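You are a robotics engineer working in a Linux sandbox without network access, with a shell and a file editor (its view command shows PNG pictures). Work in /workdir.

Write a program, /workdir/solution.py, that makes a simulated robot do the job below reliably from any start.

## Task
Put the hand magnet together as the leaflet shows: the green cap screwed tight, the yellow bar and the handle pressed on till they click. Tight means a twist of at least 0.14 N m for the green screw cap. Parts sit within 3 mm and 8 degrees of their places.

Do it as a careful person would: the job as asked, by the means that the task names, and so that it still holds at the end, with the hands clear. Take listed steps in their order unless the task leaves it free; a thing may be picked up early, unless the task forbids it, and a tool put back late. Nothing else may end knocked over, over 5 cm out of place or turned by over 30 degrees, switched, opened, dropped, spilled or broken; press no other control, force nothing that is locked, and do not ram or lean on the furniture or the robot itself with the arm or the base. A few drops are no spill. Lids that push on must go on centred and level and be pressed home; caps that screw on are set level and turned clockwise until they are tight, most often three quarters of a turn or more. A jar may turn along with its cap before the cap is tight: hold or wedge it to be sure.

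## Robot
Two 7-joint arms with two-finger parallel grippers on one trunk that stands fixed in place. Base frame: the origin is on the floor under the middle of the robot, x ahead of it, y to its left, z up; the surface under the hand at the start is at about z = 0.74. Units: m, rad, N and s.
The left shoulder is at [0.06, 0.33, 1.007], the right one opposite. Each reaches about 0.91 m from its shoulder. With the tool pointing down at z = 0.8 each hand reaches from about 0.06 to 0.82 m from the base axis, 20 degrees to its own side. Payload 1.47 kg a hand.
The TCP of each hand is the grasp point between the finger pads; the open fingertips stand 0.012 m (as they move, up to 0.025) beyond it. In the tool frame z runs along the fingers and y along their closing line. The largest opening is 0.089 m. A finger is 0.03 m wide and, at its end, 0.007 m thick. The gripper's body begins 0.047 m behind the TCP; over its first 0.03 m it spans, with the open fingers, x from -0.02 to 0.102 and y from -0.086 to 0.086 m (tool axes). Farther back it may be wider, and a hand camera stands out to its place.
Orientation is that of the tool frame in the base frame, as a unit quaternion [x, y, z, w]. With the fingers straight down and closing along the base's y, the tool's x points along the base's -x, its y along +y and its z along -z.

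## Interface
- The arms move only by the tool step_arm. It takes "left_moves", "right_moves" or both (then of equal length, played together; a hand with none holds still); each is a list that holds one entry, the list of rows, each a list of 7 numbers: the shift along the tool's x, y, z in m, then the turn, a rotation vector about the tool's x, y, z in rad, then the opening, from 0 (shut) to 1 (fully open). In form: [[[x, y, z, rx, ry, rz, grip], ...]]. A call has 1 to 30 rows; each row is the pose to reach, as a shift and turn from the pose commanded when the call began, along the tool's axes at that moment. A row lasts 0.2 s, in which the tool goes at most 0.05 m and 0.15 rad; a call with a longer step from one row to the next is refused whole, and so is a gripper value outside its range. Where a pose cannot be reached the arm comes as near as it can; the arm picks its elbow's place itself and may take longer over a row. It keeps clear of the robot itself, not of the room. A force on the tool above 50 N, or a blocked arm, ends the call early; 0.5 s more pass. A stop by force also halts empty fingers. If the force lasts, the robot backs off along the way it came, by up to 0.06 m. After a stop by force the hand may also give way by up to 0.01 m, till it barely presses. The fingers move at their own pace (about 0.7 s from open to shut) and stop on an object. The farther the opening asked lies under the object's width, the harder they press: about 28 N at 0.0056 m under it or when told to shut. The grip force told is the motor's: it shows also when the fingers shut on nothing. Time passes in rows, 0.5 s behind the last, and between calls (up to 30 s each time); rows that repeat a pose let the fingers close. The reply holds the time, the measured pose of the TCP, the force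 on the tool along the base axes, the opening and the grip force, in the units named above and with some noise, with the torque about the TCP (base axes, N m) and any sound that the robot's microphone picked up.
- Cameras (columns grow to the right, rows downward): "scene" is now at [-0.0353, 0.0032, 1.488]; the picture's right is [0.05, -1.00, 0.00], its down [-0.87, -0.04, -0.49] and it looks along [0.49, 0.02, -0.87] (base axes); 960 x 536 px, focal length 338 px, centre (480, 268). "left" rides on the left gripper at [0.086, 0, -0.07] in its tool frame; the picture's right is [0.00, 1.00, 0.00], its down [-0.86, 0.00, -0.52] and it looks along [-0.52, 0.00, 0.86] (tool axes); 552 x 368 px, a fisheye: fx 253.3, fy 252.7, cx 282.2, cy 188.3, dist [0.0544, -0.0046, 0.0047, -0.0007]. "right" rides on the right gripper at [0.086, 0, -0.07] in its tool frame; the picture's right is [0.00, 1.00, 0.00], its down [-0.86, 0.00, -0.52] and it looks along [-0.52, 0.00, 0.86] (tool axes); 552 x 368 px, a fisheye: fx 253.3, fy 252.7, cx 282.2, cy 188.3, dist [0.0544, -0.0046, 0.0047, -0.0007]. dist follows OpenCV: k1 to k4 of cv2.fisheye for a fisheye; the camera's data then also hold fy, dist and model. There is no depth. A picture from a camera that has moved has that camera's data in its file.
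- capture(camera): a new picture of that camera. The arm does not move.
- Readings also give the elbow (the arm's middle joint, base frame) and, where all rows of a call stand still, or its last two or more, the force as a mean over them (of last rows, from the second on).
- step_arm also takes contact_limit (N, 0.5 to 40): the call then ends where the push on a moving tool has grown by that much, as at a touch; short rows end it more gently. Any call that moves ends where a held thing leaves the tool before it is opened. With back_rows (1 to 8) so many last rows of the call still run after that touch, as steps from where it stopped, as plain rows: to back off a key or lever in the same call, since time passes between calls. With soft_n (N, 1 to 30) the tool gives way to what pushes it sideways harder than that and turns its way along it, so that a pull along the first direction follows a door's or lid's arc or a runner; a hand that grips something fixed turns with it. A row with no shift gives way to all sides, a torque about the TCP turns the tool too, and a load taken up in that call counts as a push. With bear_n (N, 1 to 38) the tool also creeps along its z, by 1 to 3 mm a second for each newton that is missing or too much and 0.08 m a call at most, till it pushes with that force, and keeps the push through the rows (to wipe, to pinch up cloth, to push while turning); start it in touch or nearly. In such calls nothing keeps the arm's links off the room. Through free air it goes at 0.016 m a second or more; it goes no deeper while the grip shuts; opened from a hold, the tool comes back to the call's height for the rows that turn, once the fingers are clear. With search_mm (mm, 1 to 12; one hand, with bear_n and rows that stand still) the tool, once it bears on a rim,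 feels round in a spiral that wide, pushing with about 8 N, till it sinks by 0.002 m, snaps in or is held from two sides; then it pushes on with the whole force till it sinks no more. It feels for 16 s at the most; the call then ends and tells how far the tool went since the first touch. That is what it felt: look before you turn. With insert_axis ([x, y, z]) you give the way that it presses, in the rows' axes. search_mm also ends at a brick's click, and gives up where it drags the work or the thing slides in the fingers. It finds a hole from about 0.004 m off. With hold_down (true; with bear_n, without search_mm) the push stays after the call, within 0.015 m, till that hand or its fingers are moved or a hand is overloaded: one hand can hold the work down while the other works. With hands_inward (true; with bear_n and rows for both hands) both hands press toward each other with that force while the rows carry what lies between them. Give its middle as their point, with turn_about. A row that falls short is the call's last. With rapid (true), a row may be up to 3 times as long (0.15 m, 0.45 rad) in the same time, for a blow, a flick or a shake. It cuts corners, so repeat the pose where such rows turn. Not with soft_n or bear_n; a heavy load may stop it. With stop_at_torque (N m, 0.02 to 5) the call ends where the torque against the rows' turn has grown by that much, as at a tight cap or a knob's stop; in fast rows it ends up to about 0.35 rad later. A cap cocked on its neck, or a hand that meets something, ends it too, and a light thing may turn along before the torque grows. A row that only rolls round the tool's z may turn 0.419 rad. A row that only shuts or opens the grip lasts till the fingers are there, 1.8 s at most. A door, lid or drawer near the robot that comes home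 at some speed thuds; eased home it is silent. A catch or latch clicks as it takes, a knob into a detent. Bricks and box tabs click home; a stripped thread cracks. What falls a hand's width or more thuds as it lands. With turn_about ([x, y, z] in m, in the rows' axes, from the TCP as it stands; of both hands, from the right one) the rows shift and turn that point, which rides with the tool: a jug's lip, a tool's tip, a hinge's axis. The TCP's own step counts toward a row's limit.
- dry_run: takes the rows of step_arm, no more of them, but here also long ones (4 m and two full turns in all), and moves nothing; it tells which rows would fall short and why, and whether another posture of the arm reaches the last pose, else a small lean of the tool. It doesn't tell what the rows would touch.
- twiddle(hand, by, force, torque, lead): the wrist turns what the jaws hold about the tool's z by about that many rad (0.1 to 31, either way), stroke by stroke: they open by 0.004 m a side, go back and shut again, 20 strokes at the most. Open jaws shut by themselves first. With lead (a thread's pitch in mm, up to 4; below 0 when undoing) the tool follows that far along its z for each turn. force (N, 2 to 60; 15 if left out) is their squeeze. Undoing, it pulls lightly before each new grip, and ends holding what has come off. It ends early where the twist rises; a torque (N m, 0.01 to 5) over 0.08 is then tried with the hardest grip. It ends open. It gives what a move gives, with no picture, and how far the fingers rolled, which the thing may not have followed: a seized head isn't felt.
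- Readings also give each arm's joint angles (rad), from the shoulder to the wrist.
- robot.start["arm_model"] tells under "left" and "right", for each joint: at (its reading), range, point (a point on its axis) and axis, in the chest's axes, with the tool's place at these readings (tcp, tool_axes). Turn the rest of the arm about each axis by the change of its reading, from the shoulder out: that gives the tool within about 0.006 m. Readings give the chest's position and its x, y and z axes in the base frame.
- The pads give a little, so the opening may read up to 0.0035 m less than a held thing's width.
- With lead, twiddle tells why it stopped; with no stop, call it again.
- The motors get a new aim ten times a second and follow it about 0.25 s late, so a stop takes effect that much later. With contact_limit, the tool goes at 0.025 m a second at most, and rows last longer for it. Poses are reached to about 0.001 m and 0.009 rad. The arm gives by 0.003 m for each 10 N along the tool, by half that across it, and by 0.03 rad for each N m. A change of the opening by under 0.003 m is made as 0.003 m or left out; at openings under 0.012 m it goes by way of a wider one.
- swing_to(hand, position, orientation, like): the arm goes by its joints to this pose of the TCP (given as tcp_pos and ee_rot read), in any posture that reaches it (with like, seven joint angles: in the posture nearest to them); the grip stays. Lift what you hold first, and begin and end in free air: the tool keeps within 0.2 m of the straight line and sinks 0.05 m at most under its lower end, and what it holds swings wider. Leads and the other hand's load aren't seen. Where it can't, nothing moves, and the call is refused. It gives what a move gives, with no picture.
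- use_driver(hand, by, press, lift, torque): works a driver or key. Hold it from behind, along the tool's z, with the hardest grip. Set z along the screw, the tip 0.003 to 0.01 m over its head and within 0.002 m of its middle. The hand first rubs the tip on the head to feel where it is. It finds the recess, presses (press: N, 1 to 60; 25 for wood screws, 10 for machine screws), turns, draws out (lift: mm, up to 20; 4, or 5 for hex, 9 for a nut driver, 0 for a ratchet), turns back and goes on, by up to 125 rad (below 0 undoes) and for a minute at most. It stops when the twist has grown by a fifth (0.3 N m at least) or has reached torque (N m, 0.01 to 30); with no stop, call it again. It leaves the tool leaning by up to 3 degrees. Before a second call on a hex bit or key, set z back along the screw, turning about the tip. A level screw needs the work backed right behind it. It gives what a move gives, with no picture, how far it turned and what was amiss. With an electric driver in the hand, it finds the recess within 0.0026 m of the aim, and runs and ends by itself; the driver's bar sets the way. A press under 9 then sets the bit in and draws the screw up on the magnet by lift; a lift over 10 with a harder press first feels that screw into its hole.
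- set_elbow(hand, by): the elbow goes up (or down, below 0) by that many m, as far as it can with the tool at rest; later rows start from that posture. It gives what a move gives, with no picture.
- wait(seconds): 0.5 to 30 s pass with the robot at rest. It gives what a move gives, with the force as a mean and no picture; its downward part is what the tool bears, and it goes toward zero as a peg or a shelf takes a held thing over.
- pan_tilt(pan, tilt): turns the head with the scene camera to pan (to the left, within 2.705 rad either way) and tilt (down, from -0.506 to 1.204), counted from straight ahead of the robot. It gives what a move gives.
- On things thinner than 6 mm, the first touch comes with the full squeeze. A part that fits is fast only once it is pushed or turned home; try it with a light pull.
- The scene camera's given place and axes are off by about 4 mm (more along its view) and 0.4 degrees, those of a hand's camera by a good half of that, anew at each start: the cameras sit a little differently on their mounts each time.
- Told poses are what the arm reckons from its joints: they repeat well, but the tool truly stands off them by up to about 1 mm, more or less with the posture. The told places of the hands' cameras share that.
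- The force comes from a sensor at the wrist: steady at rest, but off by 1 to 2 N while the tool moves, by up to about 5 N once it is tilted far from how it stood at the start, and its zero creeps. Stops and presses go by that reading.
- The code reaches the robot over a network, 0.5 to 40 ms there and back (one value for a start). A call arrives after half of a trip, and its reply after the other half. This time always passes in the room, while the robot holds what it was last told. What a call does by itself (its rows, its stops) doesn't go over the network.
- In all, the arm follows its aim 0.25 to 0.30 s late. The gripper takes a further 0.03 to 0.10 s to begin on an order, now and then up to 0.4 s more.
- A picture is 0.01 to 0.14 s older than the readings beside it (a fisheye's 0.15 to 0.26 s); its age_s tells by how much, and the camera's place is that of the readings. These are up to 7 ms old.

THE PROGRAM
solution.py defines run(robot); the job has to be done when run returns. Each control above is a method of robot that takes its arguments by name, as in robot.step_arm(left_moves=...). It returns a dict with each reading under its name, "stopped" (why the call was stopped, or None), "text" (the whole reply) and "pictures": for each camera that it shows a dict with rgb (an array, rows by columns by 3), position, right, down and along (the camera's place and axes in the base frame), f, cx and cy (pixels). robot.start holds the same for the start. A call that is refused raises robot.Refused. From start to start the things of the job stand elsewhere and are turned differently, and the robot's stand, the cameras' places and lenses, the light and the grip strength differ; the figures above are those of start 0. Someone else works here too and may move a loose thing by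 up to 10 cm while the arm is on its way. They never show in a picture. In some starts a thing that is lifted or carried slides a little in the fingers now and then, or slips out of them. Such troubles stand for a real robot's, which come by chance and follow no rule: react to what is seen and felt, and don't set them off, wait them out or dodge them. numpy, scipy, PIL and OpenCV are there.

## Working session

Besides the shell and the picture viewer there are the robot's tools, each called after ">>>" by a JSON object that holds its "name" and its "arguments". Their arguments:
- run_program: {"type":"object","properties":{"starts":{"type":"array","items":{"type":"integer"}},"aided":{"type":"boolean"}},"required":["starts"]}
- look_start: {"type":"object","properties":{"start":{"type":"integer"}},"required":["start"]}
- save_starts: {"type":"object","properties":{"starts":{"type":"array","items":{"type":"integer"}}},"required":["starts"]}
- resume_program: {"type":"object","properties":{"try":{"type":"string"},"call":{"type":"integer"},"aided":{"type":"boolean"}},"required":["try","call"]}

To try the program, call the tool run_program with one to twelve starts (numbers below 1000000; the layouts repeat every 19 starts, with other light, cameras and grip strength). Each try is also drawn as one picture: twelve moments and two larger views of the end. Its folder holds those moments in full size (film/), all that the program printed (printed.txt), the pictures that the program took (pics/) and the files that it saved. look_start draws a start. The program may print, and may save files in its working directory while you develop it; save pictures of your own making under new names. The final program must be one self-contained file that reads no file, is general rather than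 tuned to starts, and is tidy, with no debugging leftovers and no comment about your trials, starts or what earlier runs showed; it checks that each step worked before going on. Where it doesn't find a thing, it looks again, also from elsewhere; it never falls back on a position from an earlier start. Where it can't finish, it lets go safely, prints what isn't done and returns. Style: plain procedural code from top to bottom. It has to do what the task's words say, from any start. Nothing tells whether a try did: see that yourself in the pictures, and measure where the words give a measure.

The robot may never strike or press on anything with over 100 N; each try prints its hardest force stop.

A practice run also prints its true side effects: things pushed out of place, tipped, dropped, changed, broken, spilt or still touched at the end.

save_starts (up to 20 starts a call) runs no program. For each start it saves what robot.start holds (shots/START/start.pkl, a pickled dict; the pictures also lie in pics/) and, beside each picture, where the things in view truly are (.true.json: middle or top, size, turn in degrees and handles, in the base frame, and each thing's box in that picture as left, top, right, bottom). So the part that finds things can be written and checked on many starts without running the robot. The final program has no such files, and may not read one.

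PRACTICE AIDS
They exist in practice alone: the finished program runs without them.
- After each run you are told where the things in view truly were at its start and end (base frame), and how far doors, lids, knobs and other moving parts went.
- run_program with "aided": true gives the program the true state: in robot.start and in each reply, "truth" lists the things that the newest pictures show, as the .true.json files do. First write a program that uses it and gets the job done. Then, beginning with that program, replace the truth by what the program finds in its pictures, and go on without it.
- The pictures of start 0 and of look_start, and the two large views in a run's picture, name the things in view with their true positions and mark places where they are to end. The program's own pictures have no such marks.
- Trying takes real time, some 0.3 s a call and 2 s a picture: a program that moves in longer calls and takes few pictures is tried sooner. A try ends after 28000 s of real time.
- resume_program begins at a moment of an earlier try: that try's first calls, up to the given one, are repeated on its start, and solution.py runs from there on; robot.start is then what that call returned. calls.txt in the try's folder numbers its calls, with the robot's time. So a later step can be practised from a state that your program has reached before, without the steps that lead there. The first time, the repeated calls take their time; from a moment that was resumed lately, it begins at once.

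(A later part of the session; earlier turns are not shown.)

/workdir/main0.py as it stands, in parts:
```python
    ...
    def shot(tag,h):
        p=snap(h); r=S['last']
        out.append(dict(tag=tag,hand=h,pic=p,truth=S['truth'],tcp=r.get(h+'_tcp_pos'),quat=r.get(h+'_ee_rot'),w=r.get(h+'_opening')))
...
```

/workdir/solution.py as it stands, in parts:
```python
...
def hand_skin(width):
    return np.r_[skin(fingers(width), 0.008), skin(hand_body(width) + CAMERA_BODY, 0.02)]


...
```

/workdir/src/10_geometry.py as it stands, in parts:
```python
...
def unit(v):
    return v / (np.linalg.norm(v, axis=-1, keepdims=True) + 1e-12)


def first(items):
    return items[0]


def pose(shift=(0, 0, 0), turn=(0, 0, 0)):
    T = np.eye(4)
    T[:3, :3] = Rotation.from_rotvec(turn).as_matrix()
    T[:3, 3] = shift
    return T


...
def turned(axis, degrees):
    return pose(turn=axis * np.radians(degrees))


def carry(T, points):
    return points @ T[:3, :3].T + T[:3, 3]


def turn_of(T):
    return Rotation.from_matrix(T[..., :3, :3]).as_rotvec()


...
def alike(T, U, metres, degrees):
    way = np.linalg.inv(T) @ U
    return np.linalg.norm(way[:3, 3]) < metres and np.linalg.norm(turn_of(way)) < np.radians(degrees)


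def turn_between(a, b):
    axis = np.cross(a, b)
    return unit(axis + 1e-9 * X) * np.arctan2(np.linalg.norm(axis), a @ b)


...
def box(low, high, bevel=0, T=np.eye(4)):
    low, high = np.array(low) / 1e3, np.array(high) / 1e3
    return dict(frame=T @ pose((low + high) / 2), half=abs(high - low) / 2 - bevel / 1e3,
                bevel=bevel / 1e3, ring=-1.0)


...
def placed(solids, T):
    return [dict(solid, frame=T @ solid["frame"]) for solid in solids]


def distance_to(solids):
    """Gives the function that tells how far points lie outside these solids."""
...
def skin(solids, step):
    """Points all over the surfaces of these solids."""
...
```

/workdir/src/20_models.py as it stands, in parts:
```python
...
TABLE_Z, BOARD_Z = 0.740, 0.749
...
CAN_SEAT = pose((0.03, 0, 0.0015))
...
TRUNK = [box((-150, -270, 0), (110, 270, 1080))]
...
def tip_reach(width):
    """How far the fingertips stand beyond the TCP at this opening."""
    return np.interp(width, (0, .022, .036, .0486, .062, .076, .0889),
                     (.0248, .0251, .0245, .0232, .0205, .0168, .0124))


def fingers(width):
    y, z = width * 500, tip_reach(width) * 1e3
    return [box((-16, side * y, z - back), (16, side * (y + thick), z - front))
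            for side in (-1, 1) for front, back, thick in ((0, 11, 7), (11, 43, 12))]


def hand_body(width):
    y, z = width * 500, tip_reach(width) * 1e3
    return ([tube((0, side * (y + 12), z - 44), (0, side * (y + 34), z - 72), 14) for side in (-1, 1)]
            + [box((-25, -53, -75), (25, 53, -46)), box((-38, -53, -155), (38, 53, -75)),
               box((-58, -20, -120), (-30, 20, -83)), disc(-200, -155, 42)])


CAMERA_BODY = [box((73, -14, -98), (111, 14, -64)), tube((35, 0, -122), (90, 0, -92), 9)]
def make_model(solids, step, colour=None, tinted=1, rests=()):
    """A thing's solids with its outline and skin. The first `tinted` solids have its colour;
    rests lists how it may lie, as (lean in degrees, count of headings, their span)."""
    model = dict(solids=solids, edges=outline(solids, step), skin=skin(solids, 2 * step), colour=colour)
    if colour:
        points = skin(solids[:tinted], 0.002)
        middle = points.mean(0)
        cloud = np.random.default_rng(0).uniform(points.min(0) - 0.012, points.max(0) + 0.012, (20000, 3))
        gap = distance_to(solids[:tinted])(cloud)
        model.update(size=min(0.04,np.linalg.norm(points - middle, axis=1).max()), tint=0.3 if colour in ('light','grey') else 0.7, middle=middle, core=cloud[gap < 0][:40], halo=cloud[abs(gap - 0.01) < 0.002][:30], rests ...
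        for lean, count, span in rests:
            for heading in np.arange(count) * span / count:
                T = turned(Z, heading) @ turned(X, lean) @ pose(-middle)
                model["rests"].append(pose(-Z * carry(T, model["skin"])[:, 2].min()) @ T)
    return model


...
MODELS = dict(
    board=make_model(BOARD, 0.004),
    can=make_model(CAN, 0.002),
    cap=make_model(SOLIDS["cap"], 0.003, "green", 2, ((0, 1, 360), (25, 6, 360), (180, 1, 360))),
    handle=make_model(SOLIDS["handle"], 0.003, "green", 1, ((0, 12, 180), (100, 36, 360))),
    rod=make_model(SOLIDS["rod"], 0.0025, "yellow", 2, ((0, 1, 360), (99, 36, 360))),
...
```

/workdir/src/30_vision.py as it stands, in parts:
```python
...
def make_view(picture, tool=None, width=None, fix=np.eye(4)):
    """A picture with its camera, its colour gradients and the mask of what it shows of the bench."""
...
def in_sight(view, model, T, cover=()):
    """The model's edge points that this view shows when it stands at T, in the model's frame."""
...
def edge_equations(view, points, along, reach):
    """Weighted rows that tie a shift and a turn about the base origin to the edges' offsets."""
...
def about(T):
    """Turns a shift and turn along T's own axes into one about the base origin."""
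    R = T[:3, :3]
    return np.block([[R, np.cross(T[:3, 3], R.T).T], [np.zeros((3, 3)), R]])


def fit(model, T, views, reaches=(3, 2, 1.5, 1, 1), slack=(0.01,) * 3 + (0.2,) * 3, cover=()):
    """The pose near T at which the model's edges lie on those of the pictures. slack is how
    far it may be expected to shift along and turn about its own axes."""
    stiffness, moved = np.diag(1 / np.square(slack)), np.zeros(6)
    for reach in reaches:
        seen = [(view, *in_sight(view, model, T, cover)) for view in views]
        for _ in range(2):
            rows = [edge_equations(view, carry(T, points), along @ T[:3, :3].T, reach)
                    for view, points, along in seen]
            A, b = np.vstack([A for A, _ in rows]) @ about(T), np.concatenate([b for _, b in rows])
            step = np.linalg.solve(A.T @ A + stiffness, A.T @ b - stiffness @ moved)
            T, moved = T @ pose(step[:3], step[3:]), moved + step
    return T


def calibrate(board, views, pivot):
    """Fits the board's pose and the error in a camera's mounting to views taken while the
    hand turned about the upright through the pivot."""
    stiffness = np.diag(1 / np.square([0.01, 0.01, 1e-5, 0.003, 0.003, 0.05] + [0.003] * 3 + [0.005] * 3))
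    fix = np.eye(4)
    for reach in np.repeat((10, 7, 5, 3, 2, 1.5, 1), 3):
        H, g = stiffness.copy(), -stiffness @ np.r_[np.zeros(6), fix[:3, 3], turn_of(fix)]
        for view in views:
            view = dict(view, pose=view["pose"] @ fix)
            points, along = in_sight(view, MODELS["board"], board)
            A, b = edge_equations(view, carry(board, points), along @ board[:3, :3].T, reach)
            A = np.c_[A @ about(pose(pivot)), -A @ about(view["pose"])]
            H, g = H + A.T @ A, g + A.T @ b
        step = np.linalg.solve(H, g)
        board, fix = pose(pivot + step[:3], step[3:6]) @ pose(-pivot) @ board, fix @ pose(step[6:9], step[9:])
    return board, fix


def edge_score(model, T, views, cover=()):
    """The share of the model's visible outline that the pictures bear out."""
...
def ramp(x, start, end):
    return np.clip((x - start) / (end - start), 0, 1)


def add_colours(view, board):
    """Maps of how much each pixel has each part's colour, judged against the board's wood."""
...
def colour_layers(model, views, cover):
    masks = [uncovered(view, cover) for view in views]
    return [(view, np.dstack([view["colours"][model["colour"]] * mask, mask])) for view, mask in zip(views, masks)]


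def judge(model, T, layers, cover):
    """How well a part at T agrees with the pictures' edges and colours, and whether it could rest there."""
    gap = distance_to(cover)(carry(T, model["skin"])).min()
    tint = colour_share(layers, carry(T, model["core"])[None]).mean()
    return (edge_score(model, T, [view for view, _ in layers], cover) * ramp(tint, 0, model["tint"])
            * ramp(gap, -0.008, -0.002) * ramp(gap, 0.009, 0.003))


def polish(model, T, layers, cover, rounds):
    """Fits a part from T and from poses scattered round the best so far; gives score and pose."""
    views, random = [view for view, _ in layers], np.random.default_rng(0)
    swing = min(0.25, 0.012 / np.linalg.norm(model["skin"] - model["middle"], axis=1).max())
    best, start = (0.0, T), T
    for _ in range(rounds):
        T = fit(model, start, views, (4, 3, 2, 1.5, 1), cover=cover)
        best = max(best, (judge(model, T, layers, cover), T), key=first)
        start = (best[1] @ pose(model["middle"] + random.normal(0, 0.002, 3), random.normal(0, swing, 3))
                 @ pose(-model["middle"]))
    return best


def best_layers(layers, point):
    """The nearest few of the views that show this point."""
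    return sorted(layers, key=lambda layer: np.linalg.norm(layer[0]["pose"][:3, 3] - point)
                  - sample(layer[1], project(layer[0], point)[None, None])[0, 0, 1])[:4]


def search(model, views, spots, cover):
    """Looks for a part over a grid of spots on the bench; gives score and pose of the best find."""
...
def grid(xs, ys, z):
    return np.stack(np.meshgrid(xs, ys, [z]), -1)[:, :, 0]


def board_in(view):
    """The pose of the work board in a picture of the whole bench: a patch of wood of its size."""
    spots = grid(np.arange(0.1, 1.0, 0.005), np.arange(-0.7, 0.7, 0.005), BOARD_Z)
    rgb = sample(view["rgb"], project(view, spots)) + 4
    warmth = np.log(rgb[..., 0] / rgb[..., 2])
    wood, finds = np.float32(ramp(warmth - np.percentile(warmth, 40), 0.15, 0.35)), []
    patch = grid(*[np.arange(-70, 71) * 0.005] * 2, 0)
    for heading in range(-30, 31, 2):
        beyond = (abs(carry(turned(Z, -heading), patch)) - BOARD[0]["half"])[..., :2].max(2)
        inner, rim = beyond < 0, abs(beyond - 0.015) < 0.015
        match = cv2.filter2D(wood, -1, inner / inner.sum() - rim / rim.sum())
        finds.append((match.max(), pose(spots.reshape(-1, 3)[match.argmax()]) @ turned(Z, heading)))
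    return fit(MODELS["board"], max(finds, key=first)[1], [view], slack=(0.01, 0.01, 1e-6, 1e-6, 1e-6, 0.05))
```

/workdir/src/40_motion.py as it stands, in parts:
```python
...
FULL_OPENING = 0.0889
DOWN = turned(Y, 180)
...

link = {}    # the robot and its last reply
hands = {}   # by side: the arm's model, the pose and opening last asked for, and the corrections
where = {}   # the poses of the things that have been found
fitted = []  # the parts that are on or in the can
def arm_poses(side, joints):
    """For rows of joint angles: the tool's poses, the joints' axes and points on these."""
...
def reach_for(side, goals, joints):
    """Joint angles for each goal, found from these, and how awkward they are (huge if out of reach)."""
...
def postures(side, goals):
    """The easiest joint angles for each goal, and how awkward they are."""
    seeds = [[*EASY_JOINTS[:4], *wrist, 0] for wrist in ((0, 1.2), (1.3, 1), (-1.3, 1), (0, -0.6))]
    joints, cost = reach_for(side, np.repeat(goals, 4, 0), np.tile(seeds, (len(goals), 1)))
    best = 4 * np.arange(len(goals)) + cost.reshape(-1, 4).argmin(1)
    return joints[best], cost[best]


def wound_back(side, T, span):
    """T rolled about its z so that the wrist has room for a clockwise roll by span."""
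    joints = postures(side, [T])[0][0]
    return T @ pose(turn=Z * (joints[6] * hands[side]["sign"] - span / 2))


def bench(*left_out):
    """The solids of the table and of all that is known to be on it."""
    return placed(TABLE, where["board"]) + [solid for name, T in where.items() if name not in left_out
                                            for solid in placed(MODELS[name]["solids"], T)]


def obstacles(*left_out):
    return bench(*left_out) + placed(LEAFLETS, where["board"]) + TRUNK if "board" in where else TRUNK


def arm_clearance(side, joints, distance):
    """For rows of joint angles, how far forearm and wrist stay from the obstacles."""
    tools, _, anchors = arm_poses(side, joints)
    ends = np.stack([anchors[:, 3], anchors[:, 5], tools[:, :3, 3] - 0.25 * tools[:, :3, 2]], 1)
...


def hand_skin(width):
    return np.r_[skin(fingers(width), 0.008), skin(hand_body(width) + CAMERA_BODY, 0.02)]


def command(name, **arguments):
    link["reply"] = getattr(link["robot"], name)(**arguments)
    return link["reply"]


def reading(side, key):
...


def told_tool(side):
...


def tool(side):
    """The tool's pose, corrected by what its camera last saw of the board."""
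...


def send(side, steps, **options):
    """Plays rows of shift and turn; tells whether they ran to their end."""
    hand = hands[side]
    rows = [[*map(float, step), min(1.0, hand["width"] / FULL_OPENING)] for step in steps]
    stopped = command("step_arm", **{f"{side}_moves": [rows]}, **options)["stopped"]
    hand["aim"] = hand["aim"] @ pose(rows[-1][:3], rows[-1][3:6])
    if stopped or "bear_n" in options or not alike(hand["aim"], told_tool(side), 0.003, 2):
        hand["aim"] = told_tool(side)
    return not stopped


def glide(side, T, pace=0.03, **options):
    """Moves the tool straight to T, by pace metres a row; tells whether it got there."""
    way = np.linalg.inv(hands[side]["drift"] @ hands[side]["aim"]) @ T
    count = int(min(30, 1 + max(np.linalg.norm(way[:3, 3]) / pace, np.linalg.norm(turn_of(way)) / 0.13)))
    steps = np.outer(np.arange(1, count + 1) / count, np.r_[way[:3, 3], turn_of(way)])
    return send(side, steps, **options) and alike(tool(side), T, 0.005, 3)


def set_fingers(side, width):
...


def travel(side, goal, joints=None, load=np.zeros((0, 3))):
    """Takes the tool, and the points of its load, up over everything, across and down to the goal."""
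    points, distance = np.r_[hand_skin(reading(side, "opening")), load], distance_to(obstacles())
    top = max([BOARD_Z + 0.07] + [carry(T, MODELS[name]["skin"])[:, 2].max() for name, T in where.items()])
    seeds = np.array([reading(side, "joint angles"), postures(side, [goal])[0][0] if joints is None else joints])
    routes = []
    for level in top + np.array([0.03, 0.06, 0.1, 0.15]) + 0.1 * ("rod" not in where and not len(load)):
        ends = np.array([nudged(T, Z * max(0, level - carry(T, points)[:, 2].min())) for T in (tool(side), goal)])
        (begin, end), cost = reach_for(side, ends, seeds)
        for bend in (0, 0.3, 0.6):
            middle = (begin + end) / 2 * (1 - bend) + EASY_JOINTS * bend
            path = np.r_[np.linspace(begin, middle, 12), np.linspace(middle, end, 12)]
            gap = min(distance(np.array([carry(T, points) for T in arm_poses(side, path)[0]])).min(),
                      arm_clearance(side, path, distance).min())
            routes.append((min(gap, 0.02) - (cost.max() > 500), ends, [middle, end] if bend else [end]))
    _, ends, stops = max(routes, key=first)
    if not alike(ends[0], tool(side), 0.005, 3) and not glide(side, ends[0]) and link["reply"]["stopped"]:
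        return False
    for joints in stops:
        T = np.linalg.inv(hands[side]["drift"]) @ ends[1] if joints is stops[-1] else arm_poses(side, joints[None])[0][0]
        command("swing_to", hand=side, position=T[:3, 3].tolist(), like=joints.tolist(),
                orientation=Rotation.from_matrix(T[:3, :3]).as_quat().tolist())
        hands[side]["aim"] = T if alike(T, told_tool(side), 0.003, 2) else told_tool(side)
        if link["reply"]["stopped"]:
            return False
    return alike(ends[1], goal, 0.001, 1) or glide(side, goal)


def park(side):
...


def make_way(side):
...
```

```bash
cd /workdir
python - <<'E'
import re
p='src/30_vision.py'; s=open(p).read()
old=s[s.index('def fit(model'):s.index('def calibrate')]
new='''def fit(model, T, views, slack, cover=(), axes=None, reaches=(4, 3, 2, 1.5, 1)):
    """The pose near T at which the model's edges lie on those of the pictures. slack is how
    far it may be expected to shift along and turn about the given axes (else its own)."""
    axes = T if axes is None else axes
    stiffness, moved, own = np.diag(1 / np.square(slack)), np.zeros(6), np.linalg.inv(axes) @ T
    for reach in reaches:
        seen = [(view, *in_sight(view, model, T, cover)) for view in views]
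        for _ in range(2):
            rows = [edge_equations(view, carry(T, points), along @ T[:3, :3].T, reach)
                    for view, points, along in seen]
            A, b = np.vstack([A for A, _ in rows]) @ about(axes), np.concatenate([b for _, b in rows])
            step = np.linalg.solve(A.T @ A + stiffness, A.T @ b - stiffness @ moved)
            axes, moved = axes @ pose(step[:3], step[3:]), moved + step
            T = axes @ own
    return T


'''
s=s.replace(old,new)
s=s.replace('T = fit(model, start, views, (4, 3, 2, 1.5, 1), cover=cover)','T = fit(model, start, views, (0.01, 0.01, 0.01, 0.2, 0.2, 0.2), cover)')
s=s.replace('[view], slack=(0.01, 0.01, 1e-6, 1e-6, 1e-6, 0.05))','[view], (0.01, 0.01, 1e-6, 1e-6, 1e-6, 0.05))')
s=s.replace('''    swing = min(0.25, 0.012 / np.linalg.norm(model["skin"] - model["middle"], axis=1).max())
''','''    swing = min(0.25, 0.012 / model["extent"])
''')
open(p,'w').write(s)

p='src/20_models.py'; s=open(p).read()
old=s[s.index('        model.update(size='):s.index('        for lean, count')]
new='''        model.update(middle=middle, core=cloud[gap < 0][:40], halo=cloud[abs(gap - 0.01) < 0.002][:30],
                     size=min(0.04, np.linalg.norm(points - middle, axis=1).max()),
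                     extent=np.linalg.norm(model["skin"] - middle, axis=1).max(),
                     tint=0.3 if colour in ("light", "grey") else 0.7, rests=[])
'''
s=s.replace(old,new)
open(p,'w').write(s)

p='src/10_geometry.py'; s=open(p).read()
s=s.replace('''def carry(T, points):
    return points @ T[:3, :3].T + T[:3, 3]
''','''def carry(T, points):
    """The points moved by a pose, or by each of many poses."""
    return points @ np.swapaxes(T[..., :3, :3], -1, -2) + (T[:3, 3] if T.ndim == 2 else T[:, None, :3, 3])
''')
open(p,'w').write(s)
E
python - <<'E'
import sys; sys.path.insert(0,'/workdir')
from dev import *
for n in MODELS: 
    m=MODELS[n]; print(n,len(m['edges']),len(m['skin']),m.get('middle'),m.get('extent'))
print(len(hand_skin(.04)),len(skin(fingers(.04),.005)))
import json
print(open('/workdir/runs/012_start0/pics/'+sorted(__import__('os').listdir('/workdir/runs/012_start0/pics'))[2]).read()[:600])
E
cut -c1-400 runs/010_start0/printed.txt | grep -i -n "heard\|snap" ; sed -n '/^def run/,$p' runs/009_start0/solution.py | head -30;  cut -c1-420 runs/009_start0/printed.txt | grep -n -i "search\|felt\|sank\|sink" 
```

```text
board 1244 5190 None None
can 336 816 None None
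cap 368 344 [ 0.   -0.    0.01] 0.030237631829499557
handle 488 428 [-0.   -0.    0.11] 0.10899623846700926
rod 196 332 [0.   0.   0.03] 0.07737611379884508
bar 366 482 [ 0.   -0.    0.01] 0.023399325943953563
magnet 162 304 [0.   0.   0.01] 0.01978004044417328
buffer 124 208 [-0. -0.  0.] 0.014588008773653832
spring 156 288 [0.   0.   0.02] 0.018027201668287585
724 536
{"position": [0.3547, -0.1413, 1.0965], "right": [-0.0015, 1.0, -0.0001], "down": [0.8559, 0.0013, 0.5172], "along": [0.5172, 0.0007, -0.8559], "f": 253.3, "cx": 282.2, "cy": 188.3, "fy": 252.7, "dist": [0.0544, -0.0046, 0.0047, -0.0007], "model": "fisheye", "age_s": 0.199}
52:move right t 254.2 at [0.4445 0.0837 0.8944] err [ 0.   0.2 -0.5] [-0.003 -0.003 -0.003] F [-4.4, -6.3, 30.5] T [-0.4, 0.24, 0.01] w 0.0 21.8 ['heard: snap']
105:move right t 306.9 at [0.4429 0.0828 0.943 ] err [ 0.2  0.3 -0.8] [-0.    -0.003 -0.   ] F [-1.3, -2.9, 19.5] T [-0.13, 0.04, -0.01] w 0.0 22.4 ['heard: snap']
def run(robot):
    init(robot); h='right'
    def carry(name,o,Rp,gp,th,w,w0,target,z0,z1,force):
        # gp: point of the part (part frame) that gets the low finger corner
        down=-Rp[:,1]*np.sign(Rp[2,1]); hub=-Rp[:,2]
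        z=np.cos(th)*down+np.sin(th)*hub; x=-np.sin(th)*down+np.cos(th)*hub
        R=frame(x,z); p=o+Rp@gp[0]+down*gp[1]-R@[-0.015,0,tip(w)]
        swing(h,p+[0,0,0.13],R); move(h,w=w0)
        move(h,p+[0,0,0.03]); snap(h); move(h,p,step=0.004,contact_limit=5); move(h,w=0,hold=2)
        p,R=pose(h); G=(Rp.T@(p-o),Rp.T@R); snap(h)
        move(h,[p[0],p[1],1.0],step=0.025); snap(h)
        for s in (1,-1):
            Rt=frame([0,s,0],UP)
            if (Rt@G[1])[0,2]>0: break
        R=Rt@G[1]; at=lambda z: np.array([*target,z])+Rt@G[0]
        swing(h,at(0.95),R); move(h,at(z0)); snap(h); truth([name,'rod','can'],h)
        move(h,at(z1),step=0.002,contact_limit=3); snap(h); truth([name,'rod'],h)
        ax=[float(v) for v in R.T@-UP]
        for f in force:
            r=move(h,bear_n=f,insert_axis=ax,search_mm=4,hold=4); truth([name,'rod','can'],h); print(r['text'].split('\n')[-3:], [k for k in r if not k.startswith(('left','right'))])
            if 'click' in r['text']: break
        f=S['last'][h+'_force']
        r=move(h,pose(h)[0]+np.array(f)*0.0005,hold=1)
        move(h,w=w0,hold=2); p=pose(h)[0]; move(h,p+[-0.05,0,0.05]);snap(h); move(h,p+[-0.05,0,0.15])
        truth([name,'rod','can'],h)
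    T=truth(['rod','bar','handle'],h)
    a=np.radians(-170); Rp=frame([np.cos(a),np.sin(a),0],np.array([np.sin(a),-np.cos(a),0]))
    carry('bar',np.array([0.314,-0.111,0.757])-0.01*Rp[:,2],Rp,([0,0,0.015],0.0065),0.785,0.042,0.058,[0.442,0.081],0.865,0.83,(10,20,36))
    a=np.radians(-139); Rp=frame([np.cos(a),np.sin(a),0],np.array([-0.651,0.749,-0.122]))
    carry('handle',np.array([0.383,-0.213,0.764])-0.057*Rp[:,2],Rp,([0,0,0.062],0.012),0.785,0.075,0.089,[0.441,0.081],0.88,0.79,(10,20,36))
68:move right t 363.0 at [0.4202 0.0803 0.796 ] err [ -5.9   3.  -72.8] [-0.017  0.032  0.017] F [-0.6, -1.8, 1.9] T [0.13, -0.1, 0.13] w 0.0471 22.9 ['the right tool went since the first touch: [-0.0056, 0.0029, -0.0729]', 'heard: snap', 'stopped in row 5 (right hand): it sank and bears again, or is held from two sides; the commanded pose is now the measured one']
72:['head pan, tilt: [0.049, 1.056]', 'heard: snap', 'stopped in row 5 (right hand): it sank and bears again, or is held from two sides; the commanded pose is now the measured one'] ['stopped', 'text', 'clock', 'the right tool went since the first touch', 'chest position', 'chest axes', 'head pan, tilt', 'heard', 'stopped in row 5 (right hand)', 'truth', 'pictures']
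```

```bash
cd /workdir && python - <<'E'
p='src/40_motion.py'; s=open(p).read()
s=s.replace('''link = {}    # the robot and its last reply
hands = {}   # by side: the arm's model, the pose and opening last asked for, and the corrections
''','''link = {}    # the robot, its last reply and the snaps heard
hands = {}   # by side: the arm's model, the pose and opening last asked for, its load, its corrections
''')
s=s.replace('''    link["reply"] = getattr(link["robot"], name)(**arguments)
''','''    link["reply"] = getattr(link["robot"], name)(**arguments)
    link["snaps"] += "snap" in str(link["reply"].get("heard"))
    log_call(name, arguments)  #DEV
''')
old=s[s.index('def send('):s.index('def glide(')]
new='''def send(side, steps, **options):
    """Plays rows of shift and turn; tells whether they ran to their end."""
    hand, last = hands[side], np.array(steps[-1])
    rows = [[*map(float, step), min(1.0, hand["width"] / FULL_OPENING)] for step in steps]
    stopped = command("step_arm", **{f"{side}_moves": [rows]}, **options)["stopped"]
    if stopped:
        last *= (np.linalg.inv(hand["aim"]) @ told_tool(side))[:3, 3] @ last[:3] / (last[:3] @ last[:3] + 1e-9)
    hand["aim"] = hand["aim"] @ pose(last[:3], last[3:])
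    if "bear_n" in options or not alike(hand["aim"], told_tool(side), 0.002, 1.5):
        hand["aim"] = told_tool(side)
    return not stopped


'''
s=s.replace(old,new)
s=s.replace('''def travel(side, goal, joints=None, load=np.zeros((0, 3))):
    """Takes the tool, and the points of its load, up over everything, across and down to the goal."""
    points, distance = np.r_[hand_skin(reading(side, "opening")), load], distance_to(obstacles())
''','''def travel(side, goal, joints=None):
    """Takes the tool and its load up over everything, across and down to the goal."""
    points, distance = hand_skin(reading(side, "opening"), hands[side]["load"]), distance_to(obstacles())
''')
s=s.replace('''0.1 * ("rod" not in where and not len(load))''','''0.1 * (len(where) < 4)''')
s=s.replace('''distance(np.array([carry(T, points) for T in arm_poses(side, path)[0]])).min()''','''distance(carry(arm_poses(side, path)[0], points)).min()''')
s=s.replace('''def hand_skin(width):
    return np.r_[skin(fingers(width), 0.008), skin(hand_body(width) + CAMERA_BODY, 0.02)]
''','''def hand_skin(width, load=()):
    return np.r_[skin([*fingers(width), *load], 0.006), skin(hand_body(width) + CAMERA_BODY, 0.015)]
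''')
open(p,'w').write(s)
E
cat > src/50_looking.py <<'E'
# ---------------------------------------------------------------- looking

UPRIGHT = (0.003, 0.003, 1e-6, 1e-6, 1e-6, 1e-6)
RESTING = (0.01, 0.01, 0.0005, 0.003, 0.003, 0.2)
BENCH_SPOTS = grid(np.arange(-0.24, 0.13, 0.004), np.arange(-0.46, 0.46, 0.004), -0.004)
LOOKOUTS = [(-0.05, 0.15), (-0.05, -0.15), (-0.12, 0), (-0.08, 0.33), (-0.08, -0.33), (0.03, 0)]
EASIEST_FIRST = ("cap", "handle", "rod", "bar", "magnet", "buffer", "spring")

doubts = []  # names and places of finds that a closer look did not bear out


def take_picture(side):
    command("wait", seconds=0.5)
    picture = link["robot"].capture(camera=side)["pictures"][side]
    return picture, told_tool(side), float(reading(side, "opening"))


def registered(side, shot):
    """The view of a hand's picture, set right by the board in it; corrects the tool's pose too."""
    view, board = make_view(*shot, hands[side]["fix"]), where["board"]
    cover = bench("board")[1:] + placed(hands[side]["load"], shot[1])
    seen = fit(MODELS["board"], board, [view], (0.001,) * 3 + (0.003,) * 3, cover)
    hands[side]["drift"] = board @ np.linalg.inv(seen)
    view["pose"] = hands[side]["drift"] @ view["pose"]
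    add_colours(view, board)
    log_view(side, shot, view, cover)  #DEV
    return view


def look(side):
    return registered(side, take_picture(side))


def turn_and_look(side, spot):
    """Four pictures, a quarter turn apart, from over a spot on the bench."""
    make_way(side)
    set_fingers(side, 0.02)
    T = wound_back(side, pose((*spot[:2], 0.99 if "handle" in fitted else 0.93)) @ DOWN, 1.5 * np.pi)
    if not travel(side, T):
        return []
    shots = [take_picture(side)]
    for quarter in (90, 180, 270):
        glide(side, T @ turned(Z, quarter))
        shots.append(take_picture(side))
    return shots


def find_board():
    for side in hands:
        park(side)
    for pan, tilt in ((0, 1.0), (0.3, 0.85), (-0.3, 0.85), (0, 1.2)):
        command("pan_tilt", pan=pan, tilt=tilt)
        view = make_view(link["robot"].capture(camera="scene")["pictures"]["scene"])
        board = board_in(view)
        if edge_score(MODELS["board"], board, [view]) > 0.35:
            return board
    raise RuntimeError("the work board is not in sight")


def survey_board():
    """Finds board and can, calibrates both hands' cameras on them, and gives the views taken."""
    where["board"] = find_board()
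    views = []
    for (side, hand), lookout in zip(hands.items(), LOOKOUTS):
        shots = turn_and_look(side, carry(where["board"], np.array([*lookout, 0])))
        board, hand["fix"] = calibrate(where["board"], [make_view(*shot) for shot in shots], tool(side)[:3, 3])
        if not views:
            where["board"] = pose((*board[:2, 3], BOARD_Z), turn_of(board) * Z)
        views += [registered(side, shot) for shot in shots]
    where["can"] = fit(MODELS["can"], where["board"] @ CAN_SEAT, views, UPRIGHT, bench("can"))
    return views


def tidied(name, T):
    """A part's pose, set level where it is so within the fit's error. A round part gets a level x axis."""
    model = MODELS[name]
    T = T @ pose(model["middle"])
    if name in ("magnet", "buffer", "spring") and T[2, 2] < 0:
        T = T @ turned(X, 180)
    if name not in ("bar", "handle"):
        T = T @ pose(turn=Z * np.arctan2(-T[2, 0], T[2, 1]))
    up = T[2, :3]
    level = unit(up * (abs(up) > 0.003 / model["extent"]))
    return T @ pose(turn=turn_between(level, up)) @ pose(-model["middle"])


def refit(name, T, views, slack):
    """Score and pose of a part that is expected at T, within a slack along the base axes."""
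    model, cover = MODELS[name], bench(name)
    T = fit(model, T, views, slack, cover, pose(carry(T, model["middle"])), (6, 4, 3, 2, 1.5, 1))
    return judge(model, T, colour_layers(model, views, cover), cover), T


def missing():
    return [name for name in EASIEST_FIRST if name not in where]


def search_views(views):
    """Looks in these views for the parts whose places are not known."""
    for name in missing():
        places = [place for doubted, place in doubts if doubted == name]
        ruled_out = [box((-15, -15, -3), (15, 15, 3), T=pose(place)) for place in places
                     if sum(np.linalg.norm(place - other) < 0.01 for other in places) > 1]
        score, T = search(MODELS[name], views, carry(where["board"], BENCH_SPOTS), bench() + ruled_out)
        if score > 0.45:
            T = tidied(name, T)
            near = [view for view, _ in best_layers(colour_layers(MODELS[name], views, bench()), T[:3, 3])]
            where[name] = refit(name, T, near, (0.003, 0.003, 0.003, 1e-6, 1e-6, 0.03))[1]
        log_part("search %.2f" % score, name, where.get(name, T))  #DEV


def find_missing(wanted):
    """Looks from one place after another for parts that are not where they were last seen."""
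    spots = [carry(where["board"], np.array([*lookout, 0])) for lookout in LOOKOUTS]
    for spot in [place for name, place in doubts if name in missing()][-1:] + spots:
        if missing():
            side = "left" if spot[1] > 0 else "right"
            views = [registered(side, shot) for shot in turn_and_look(side, spot)]
            search_views(views)
    if wanted in missing():
        doubts.clear()


def doubt(name):
    doubts.append((name, carry(where.pop(name), MODELS[name]["middle"])))


def still_there(name, view):
    """Tells whether a part lies where it was last seen, and forgets neighbours that plainly don't."""
    for other in [other for other in EASIEST_FIRST if other in where and other not in (name, *fitted)]:
        model, T = MODELS[other], where[other]
        plain = len(in_sight(view, model, T, bench(other))[0]) > 0.3 * len(model["edges"])
        if plain and np.linalg.norm(T[:3, 3] - view["pose"][:3, 3]) < 0.25:
            log("neighbour", other, "%.2f" % refit(other, T, [view], RESTING)[0])  #DEV
            if refit(other, T, [view], RESTING)[0] < 0.12:
                doubt(other)
    score, T = refit(name, where[name], [view], RESTING)
    log_part("there %.2f" % score, name, T)  #DEV
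    if score < 0.25:
        doubt(name)
        return False
    same, where[name] = alike(T, where[name], 0.006, 8), T
    return same
E
cat > src/60_planning.py <<'E'
# ---------------------------------------------------------------- planning how to take and set a part

ALL_ROUND = range(0, 360, 15)

# Where a part may be gripped: a frame on it, its width there, and the headings of the closing line.
HOLDS = dict(
    rod=[(pose(Z * height), 0.0076, ALL_ROUND) for height in (0.094, 0.082, 0.07)],
    magnet=[(pose(Z * 0.0062), 0.0378, ALL_ROUND)],
    buffer=[(pose(Z * 0.0048), 0.028, ALL_ROUND)],
    spring=[(pose(Z * height), 0.0152, ALL_ROUND) for height in (0.024, 0.017)],
    cap=[(pose(Z * 0.0095), 0.0527, ALL_ROUND)],
    bar=[(pose(Z * 0.015), 0.0413, (90, 270)), (pose(Z * 0.015), 0.0166, (0, 180))],
    handle=[(pose(Z * 0.1053) @ turned(Y, 90), 0.0174, range(0, 360, 10))])

# Heights of a part's foot over the board: where it is looked at before it goes on, where it can
# first meet the work, under which it is surely on, how low it is taken at most, and where it ends.
HEIGHTS = {name: dict(zip(("look", "entry", "on", "lowest", "seat"), BOARD_Z + np.array(mm) / 1e3))
           for name, mm in dict(rod=(88, 64, 52, 3, 6), magnet=(140, 109, 90, 56, 8.5),
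                                buffer=(135, 109, 90, 56, 20.5), spring=(125, 109, 90, 40, 29.5),
                                cap=(145, 109, 67, 56, 54), bar=(132, 110, 105.5, 97, 101),
                                handle=(135, 71, 63, 52, 56)).items()}
STAND_OFF = 0.045


def on_can(height, heading=0):
    """The upright pose on the can's axis at this height."""
    return pose((*where["can"][:2, 3], height)) @ turned(Z, heading)


def deepen(name, tools, width, opening):
    """How deep the hold can lie between the pads for each tool pose; below 0 where they don't fit."""
    near = [solid for solid in bench(name) if distance_to([solid])(tools[:1, :3, 3])[0] < 0.08]
    ground = distance_to([solid for solid in near if solid.get("ground")] + TRUNK)
    things = distance_to([solid for solid in near if not solid.get("ground")] + TRUNK)
    own = distance_to(placed(MODELS[name]["solids"], where[name]))
    shut, wide = (skin(fingers(w), 0.005) - Z * tip_reach(width) for w in (width, opening))
    depth = np.full(len(tools), 0.012)
    for _ in range(5):
        inner, outer = (carry(tools, points) + (depth[:, None] * tools[:, :3, 2])[:, None] for points in (shut, wide))
        lack = -np.min([ground(inner).min(1) - 0.0012, ground(outer).min(1) - 0.0012, own(outer).min(1) - 0.0015,
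                        own(inner).min(1) + 0.0008, things(outer).min(1) - 0.003], 0)
        depth -= np.maximum(lack, 0) / -tools[:, 2, 2]
    return np.where(lack < 0.0004, depth, -1)


def grasps(name):
    """The ways in which the fingers fit round a part as it lies, the most promising first."""
    T, found = where[name], []
    leans = range(-105, 1 if name == "rod" else 106, 15)
    for rank, (hold, width, headings) in enumerate(HOLDS[name]):
        tools = np.array([T @ hold @ turned(Z, heading) @ turned(Y, lean) @ DOWN
                          for heading in headings for lean in leans])
        tools = tools[(tools[:, 2, 2] < -0.5) & (abs(tools[:, 2, 1]) < 0.65) & (tools[:, :3, 2] @ T[:3, 2] < 0.3)]
        tools = tools[np.argsort(4 * tools[:, 2, 2] + 1.5 * tools[:, :3, 2] @ T[:3, 2])[:80]]
        for spare, aside in [(spare, aside) for spare in (0.016, 0.008) for aside in (0, -0.009, 0.009)]:
            shifted = tools @ pose(X * aside)
            for U, depth in zip(shifted, deepen(name, shifted, width, width + spare) if len(tools) else []):
                grasp = np.linalg.inv(T) @ U @ pose(Z * (depth - tip_reach(width)))
                eye = unit(carry(grasp, np.array([0.086, 0, -0.07])))
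                merit = (3 * ramp(depth, 0, 0.007) - 4 * U[2, 2] - 1.5 * grasp[2, 2] + 2 * ramp(eye[2], 0, 0.55)
                         + 80 * spare - 40 * abs(aside) - 0.25 * rank)
                if depth > 0.001:
                    found.append(dict(merit=merit, grasp=grasp, width=width, opening=width + spare, point=hold[:3, 3]))
    return sorted(found, key=lambda plan: -plan["merit"])


def release_height(name, plan):
    """How low a part can be taken before the opened fingers come near the can."""
    points = carry(plan["grasp"], hand_skin(plan["width"] + 0.008))
    distance = distance_to(bench(*[part for part in HOLDS if part not in fitted], "rod"))
    for height in HEIGHTS[name]["lowest"] + np.arange(0, 0.06, 0.0015):
        if distance(carry(on_can(height, plan.get("heading", 0)), points)).min() > 0.002:
            break
    return height


def room_and_ease(side, tools, width, distance):
    """For rows of tool poses that are passed in turn: the joints for the first, and a merit
    from the room round hand and arm and the ease of the posture, very low where it won't do."""
    joints, cost = postures(side, tools[:, 0])
    points, gap = hand_skin(width), np.ones(len(tools))
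    for goals in tools.transpose(1, 0, 2, 3):
        reached, awkward = reach_for(side, goals, joints)
        cost = np.maximum(cost, awkward + 1e3 * (abs(reached - joints)[:, :6].max(1) > 1))
        gap = np.min([gap, distance(carry(goals, points)).min(1), arm_clearance(side, reached, distance) / 2], 0)
    return joints, 2 * ramp(gap, 0, 0.012) - 0.3 * cost - 100 * (gap < 0.0015)


def backed_off(T):
    return [T @ pose(-Z * back) for back in (STAND_OFF, STAND_OFF / 2, 0)]


def with_setting(name, plan):
    """The plan with the best heading from which to set the part on the can."""
    heights, headings = HEIGHTS[name], np.arange(0, 360, 15)
    low = max(release_height(name, plan), heights["seat"])
    tools = np.array([[on_can(heights["look"], heading) @ plan["grasp"],
                       *backed_off(on_can(low, heading) @ plan["grasp"])] for heading in headings])
    distance = distance_to([solid for solid in obstacles(name, "can", *fitted) if solid is not None])
    joints, merit = room_and_ease(plan["side"], tools, plan["width"] + 0.008, distance)
    if name in ("bar", "handle"):
        merit += abs(np.cos(np.radians(headings - final_heading())))
    best = merit.argmax()
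    return dict(plan, heading=headings[best], set_joints=joints[best],
                merit=plan["merit"] + merit[best] - 100 * (low > heights["on"]) - 15 * (low - heights["seat"]))


def final_heading():
    """Bar and handle end up along the board's length."""
    return np.degrees(turn_of(where["board"])[2]) + 90


def plan_for(name, failed):
    """The best way to take a part from the bench to the can, or None."""
    options = grasps(name)
    for option in options:
        option["merit"] -= 2 * sum(alike(option["grasp"], grasp, 0.006, 25) for grasp in failed)
    options.sort(key=lambda plan: -plan["merit"])
    distance = distance_to([solid for solid in obstacles(name) if solid not in ()])
    for start in range(0, min(len(options), 400), 50):
        batch, plans = options[start:start + 50], []
        tools = np.array([backed_off(where[name] @ plan["grasp"]) for plan in batch])
        for side in hands:
            joints, merit = room_and_ease(side, tools, batch[0]["opening"], distance)
            takes = [dict(plan, side=side, joints=q, merit=plan["merit"] + m) for plan, q, m in zip(batch, joints, merit)]
            plans += [with_setting(name, plan) for plan in sorted(takes, key=lambda plan: -plan["merit"])[:3]
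                      if plan["merit"] > -50]
        best = max(plans, key=lambda plan: plan["merit"], default=None)
        if best and best["merit"] > -50:
            return best
    return None
E
```

```text
(no output)
```

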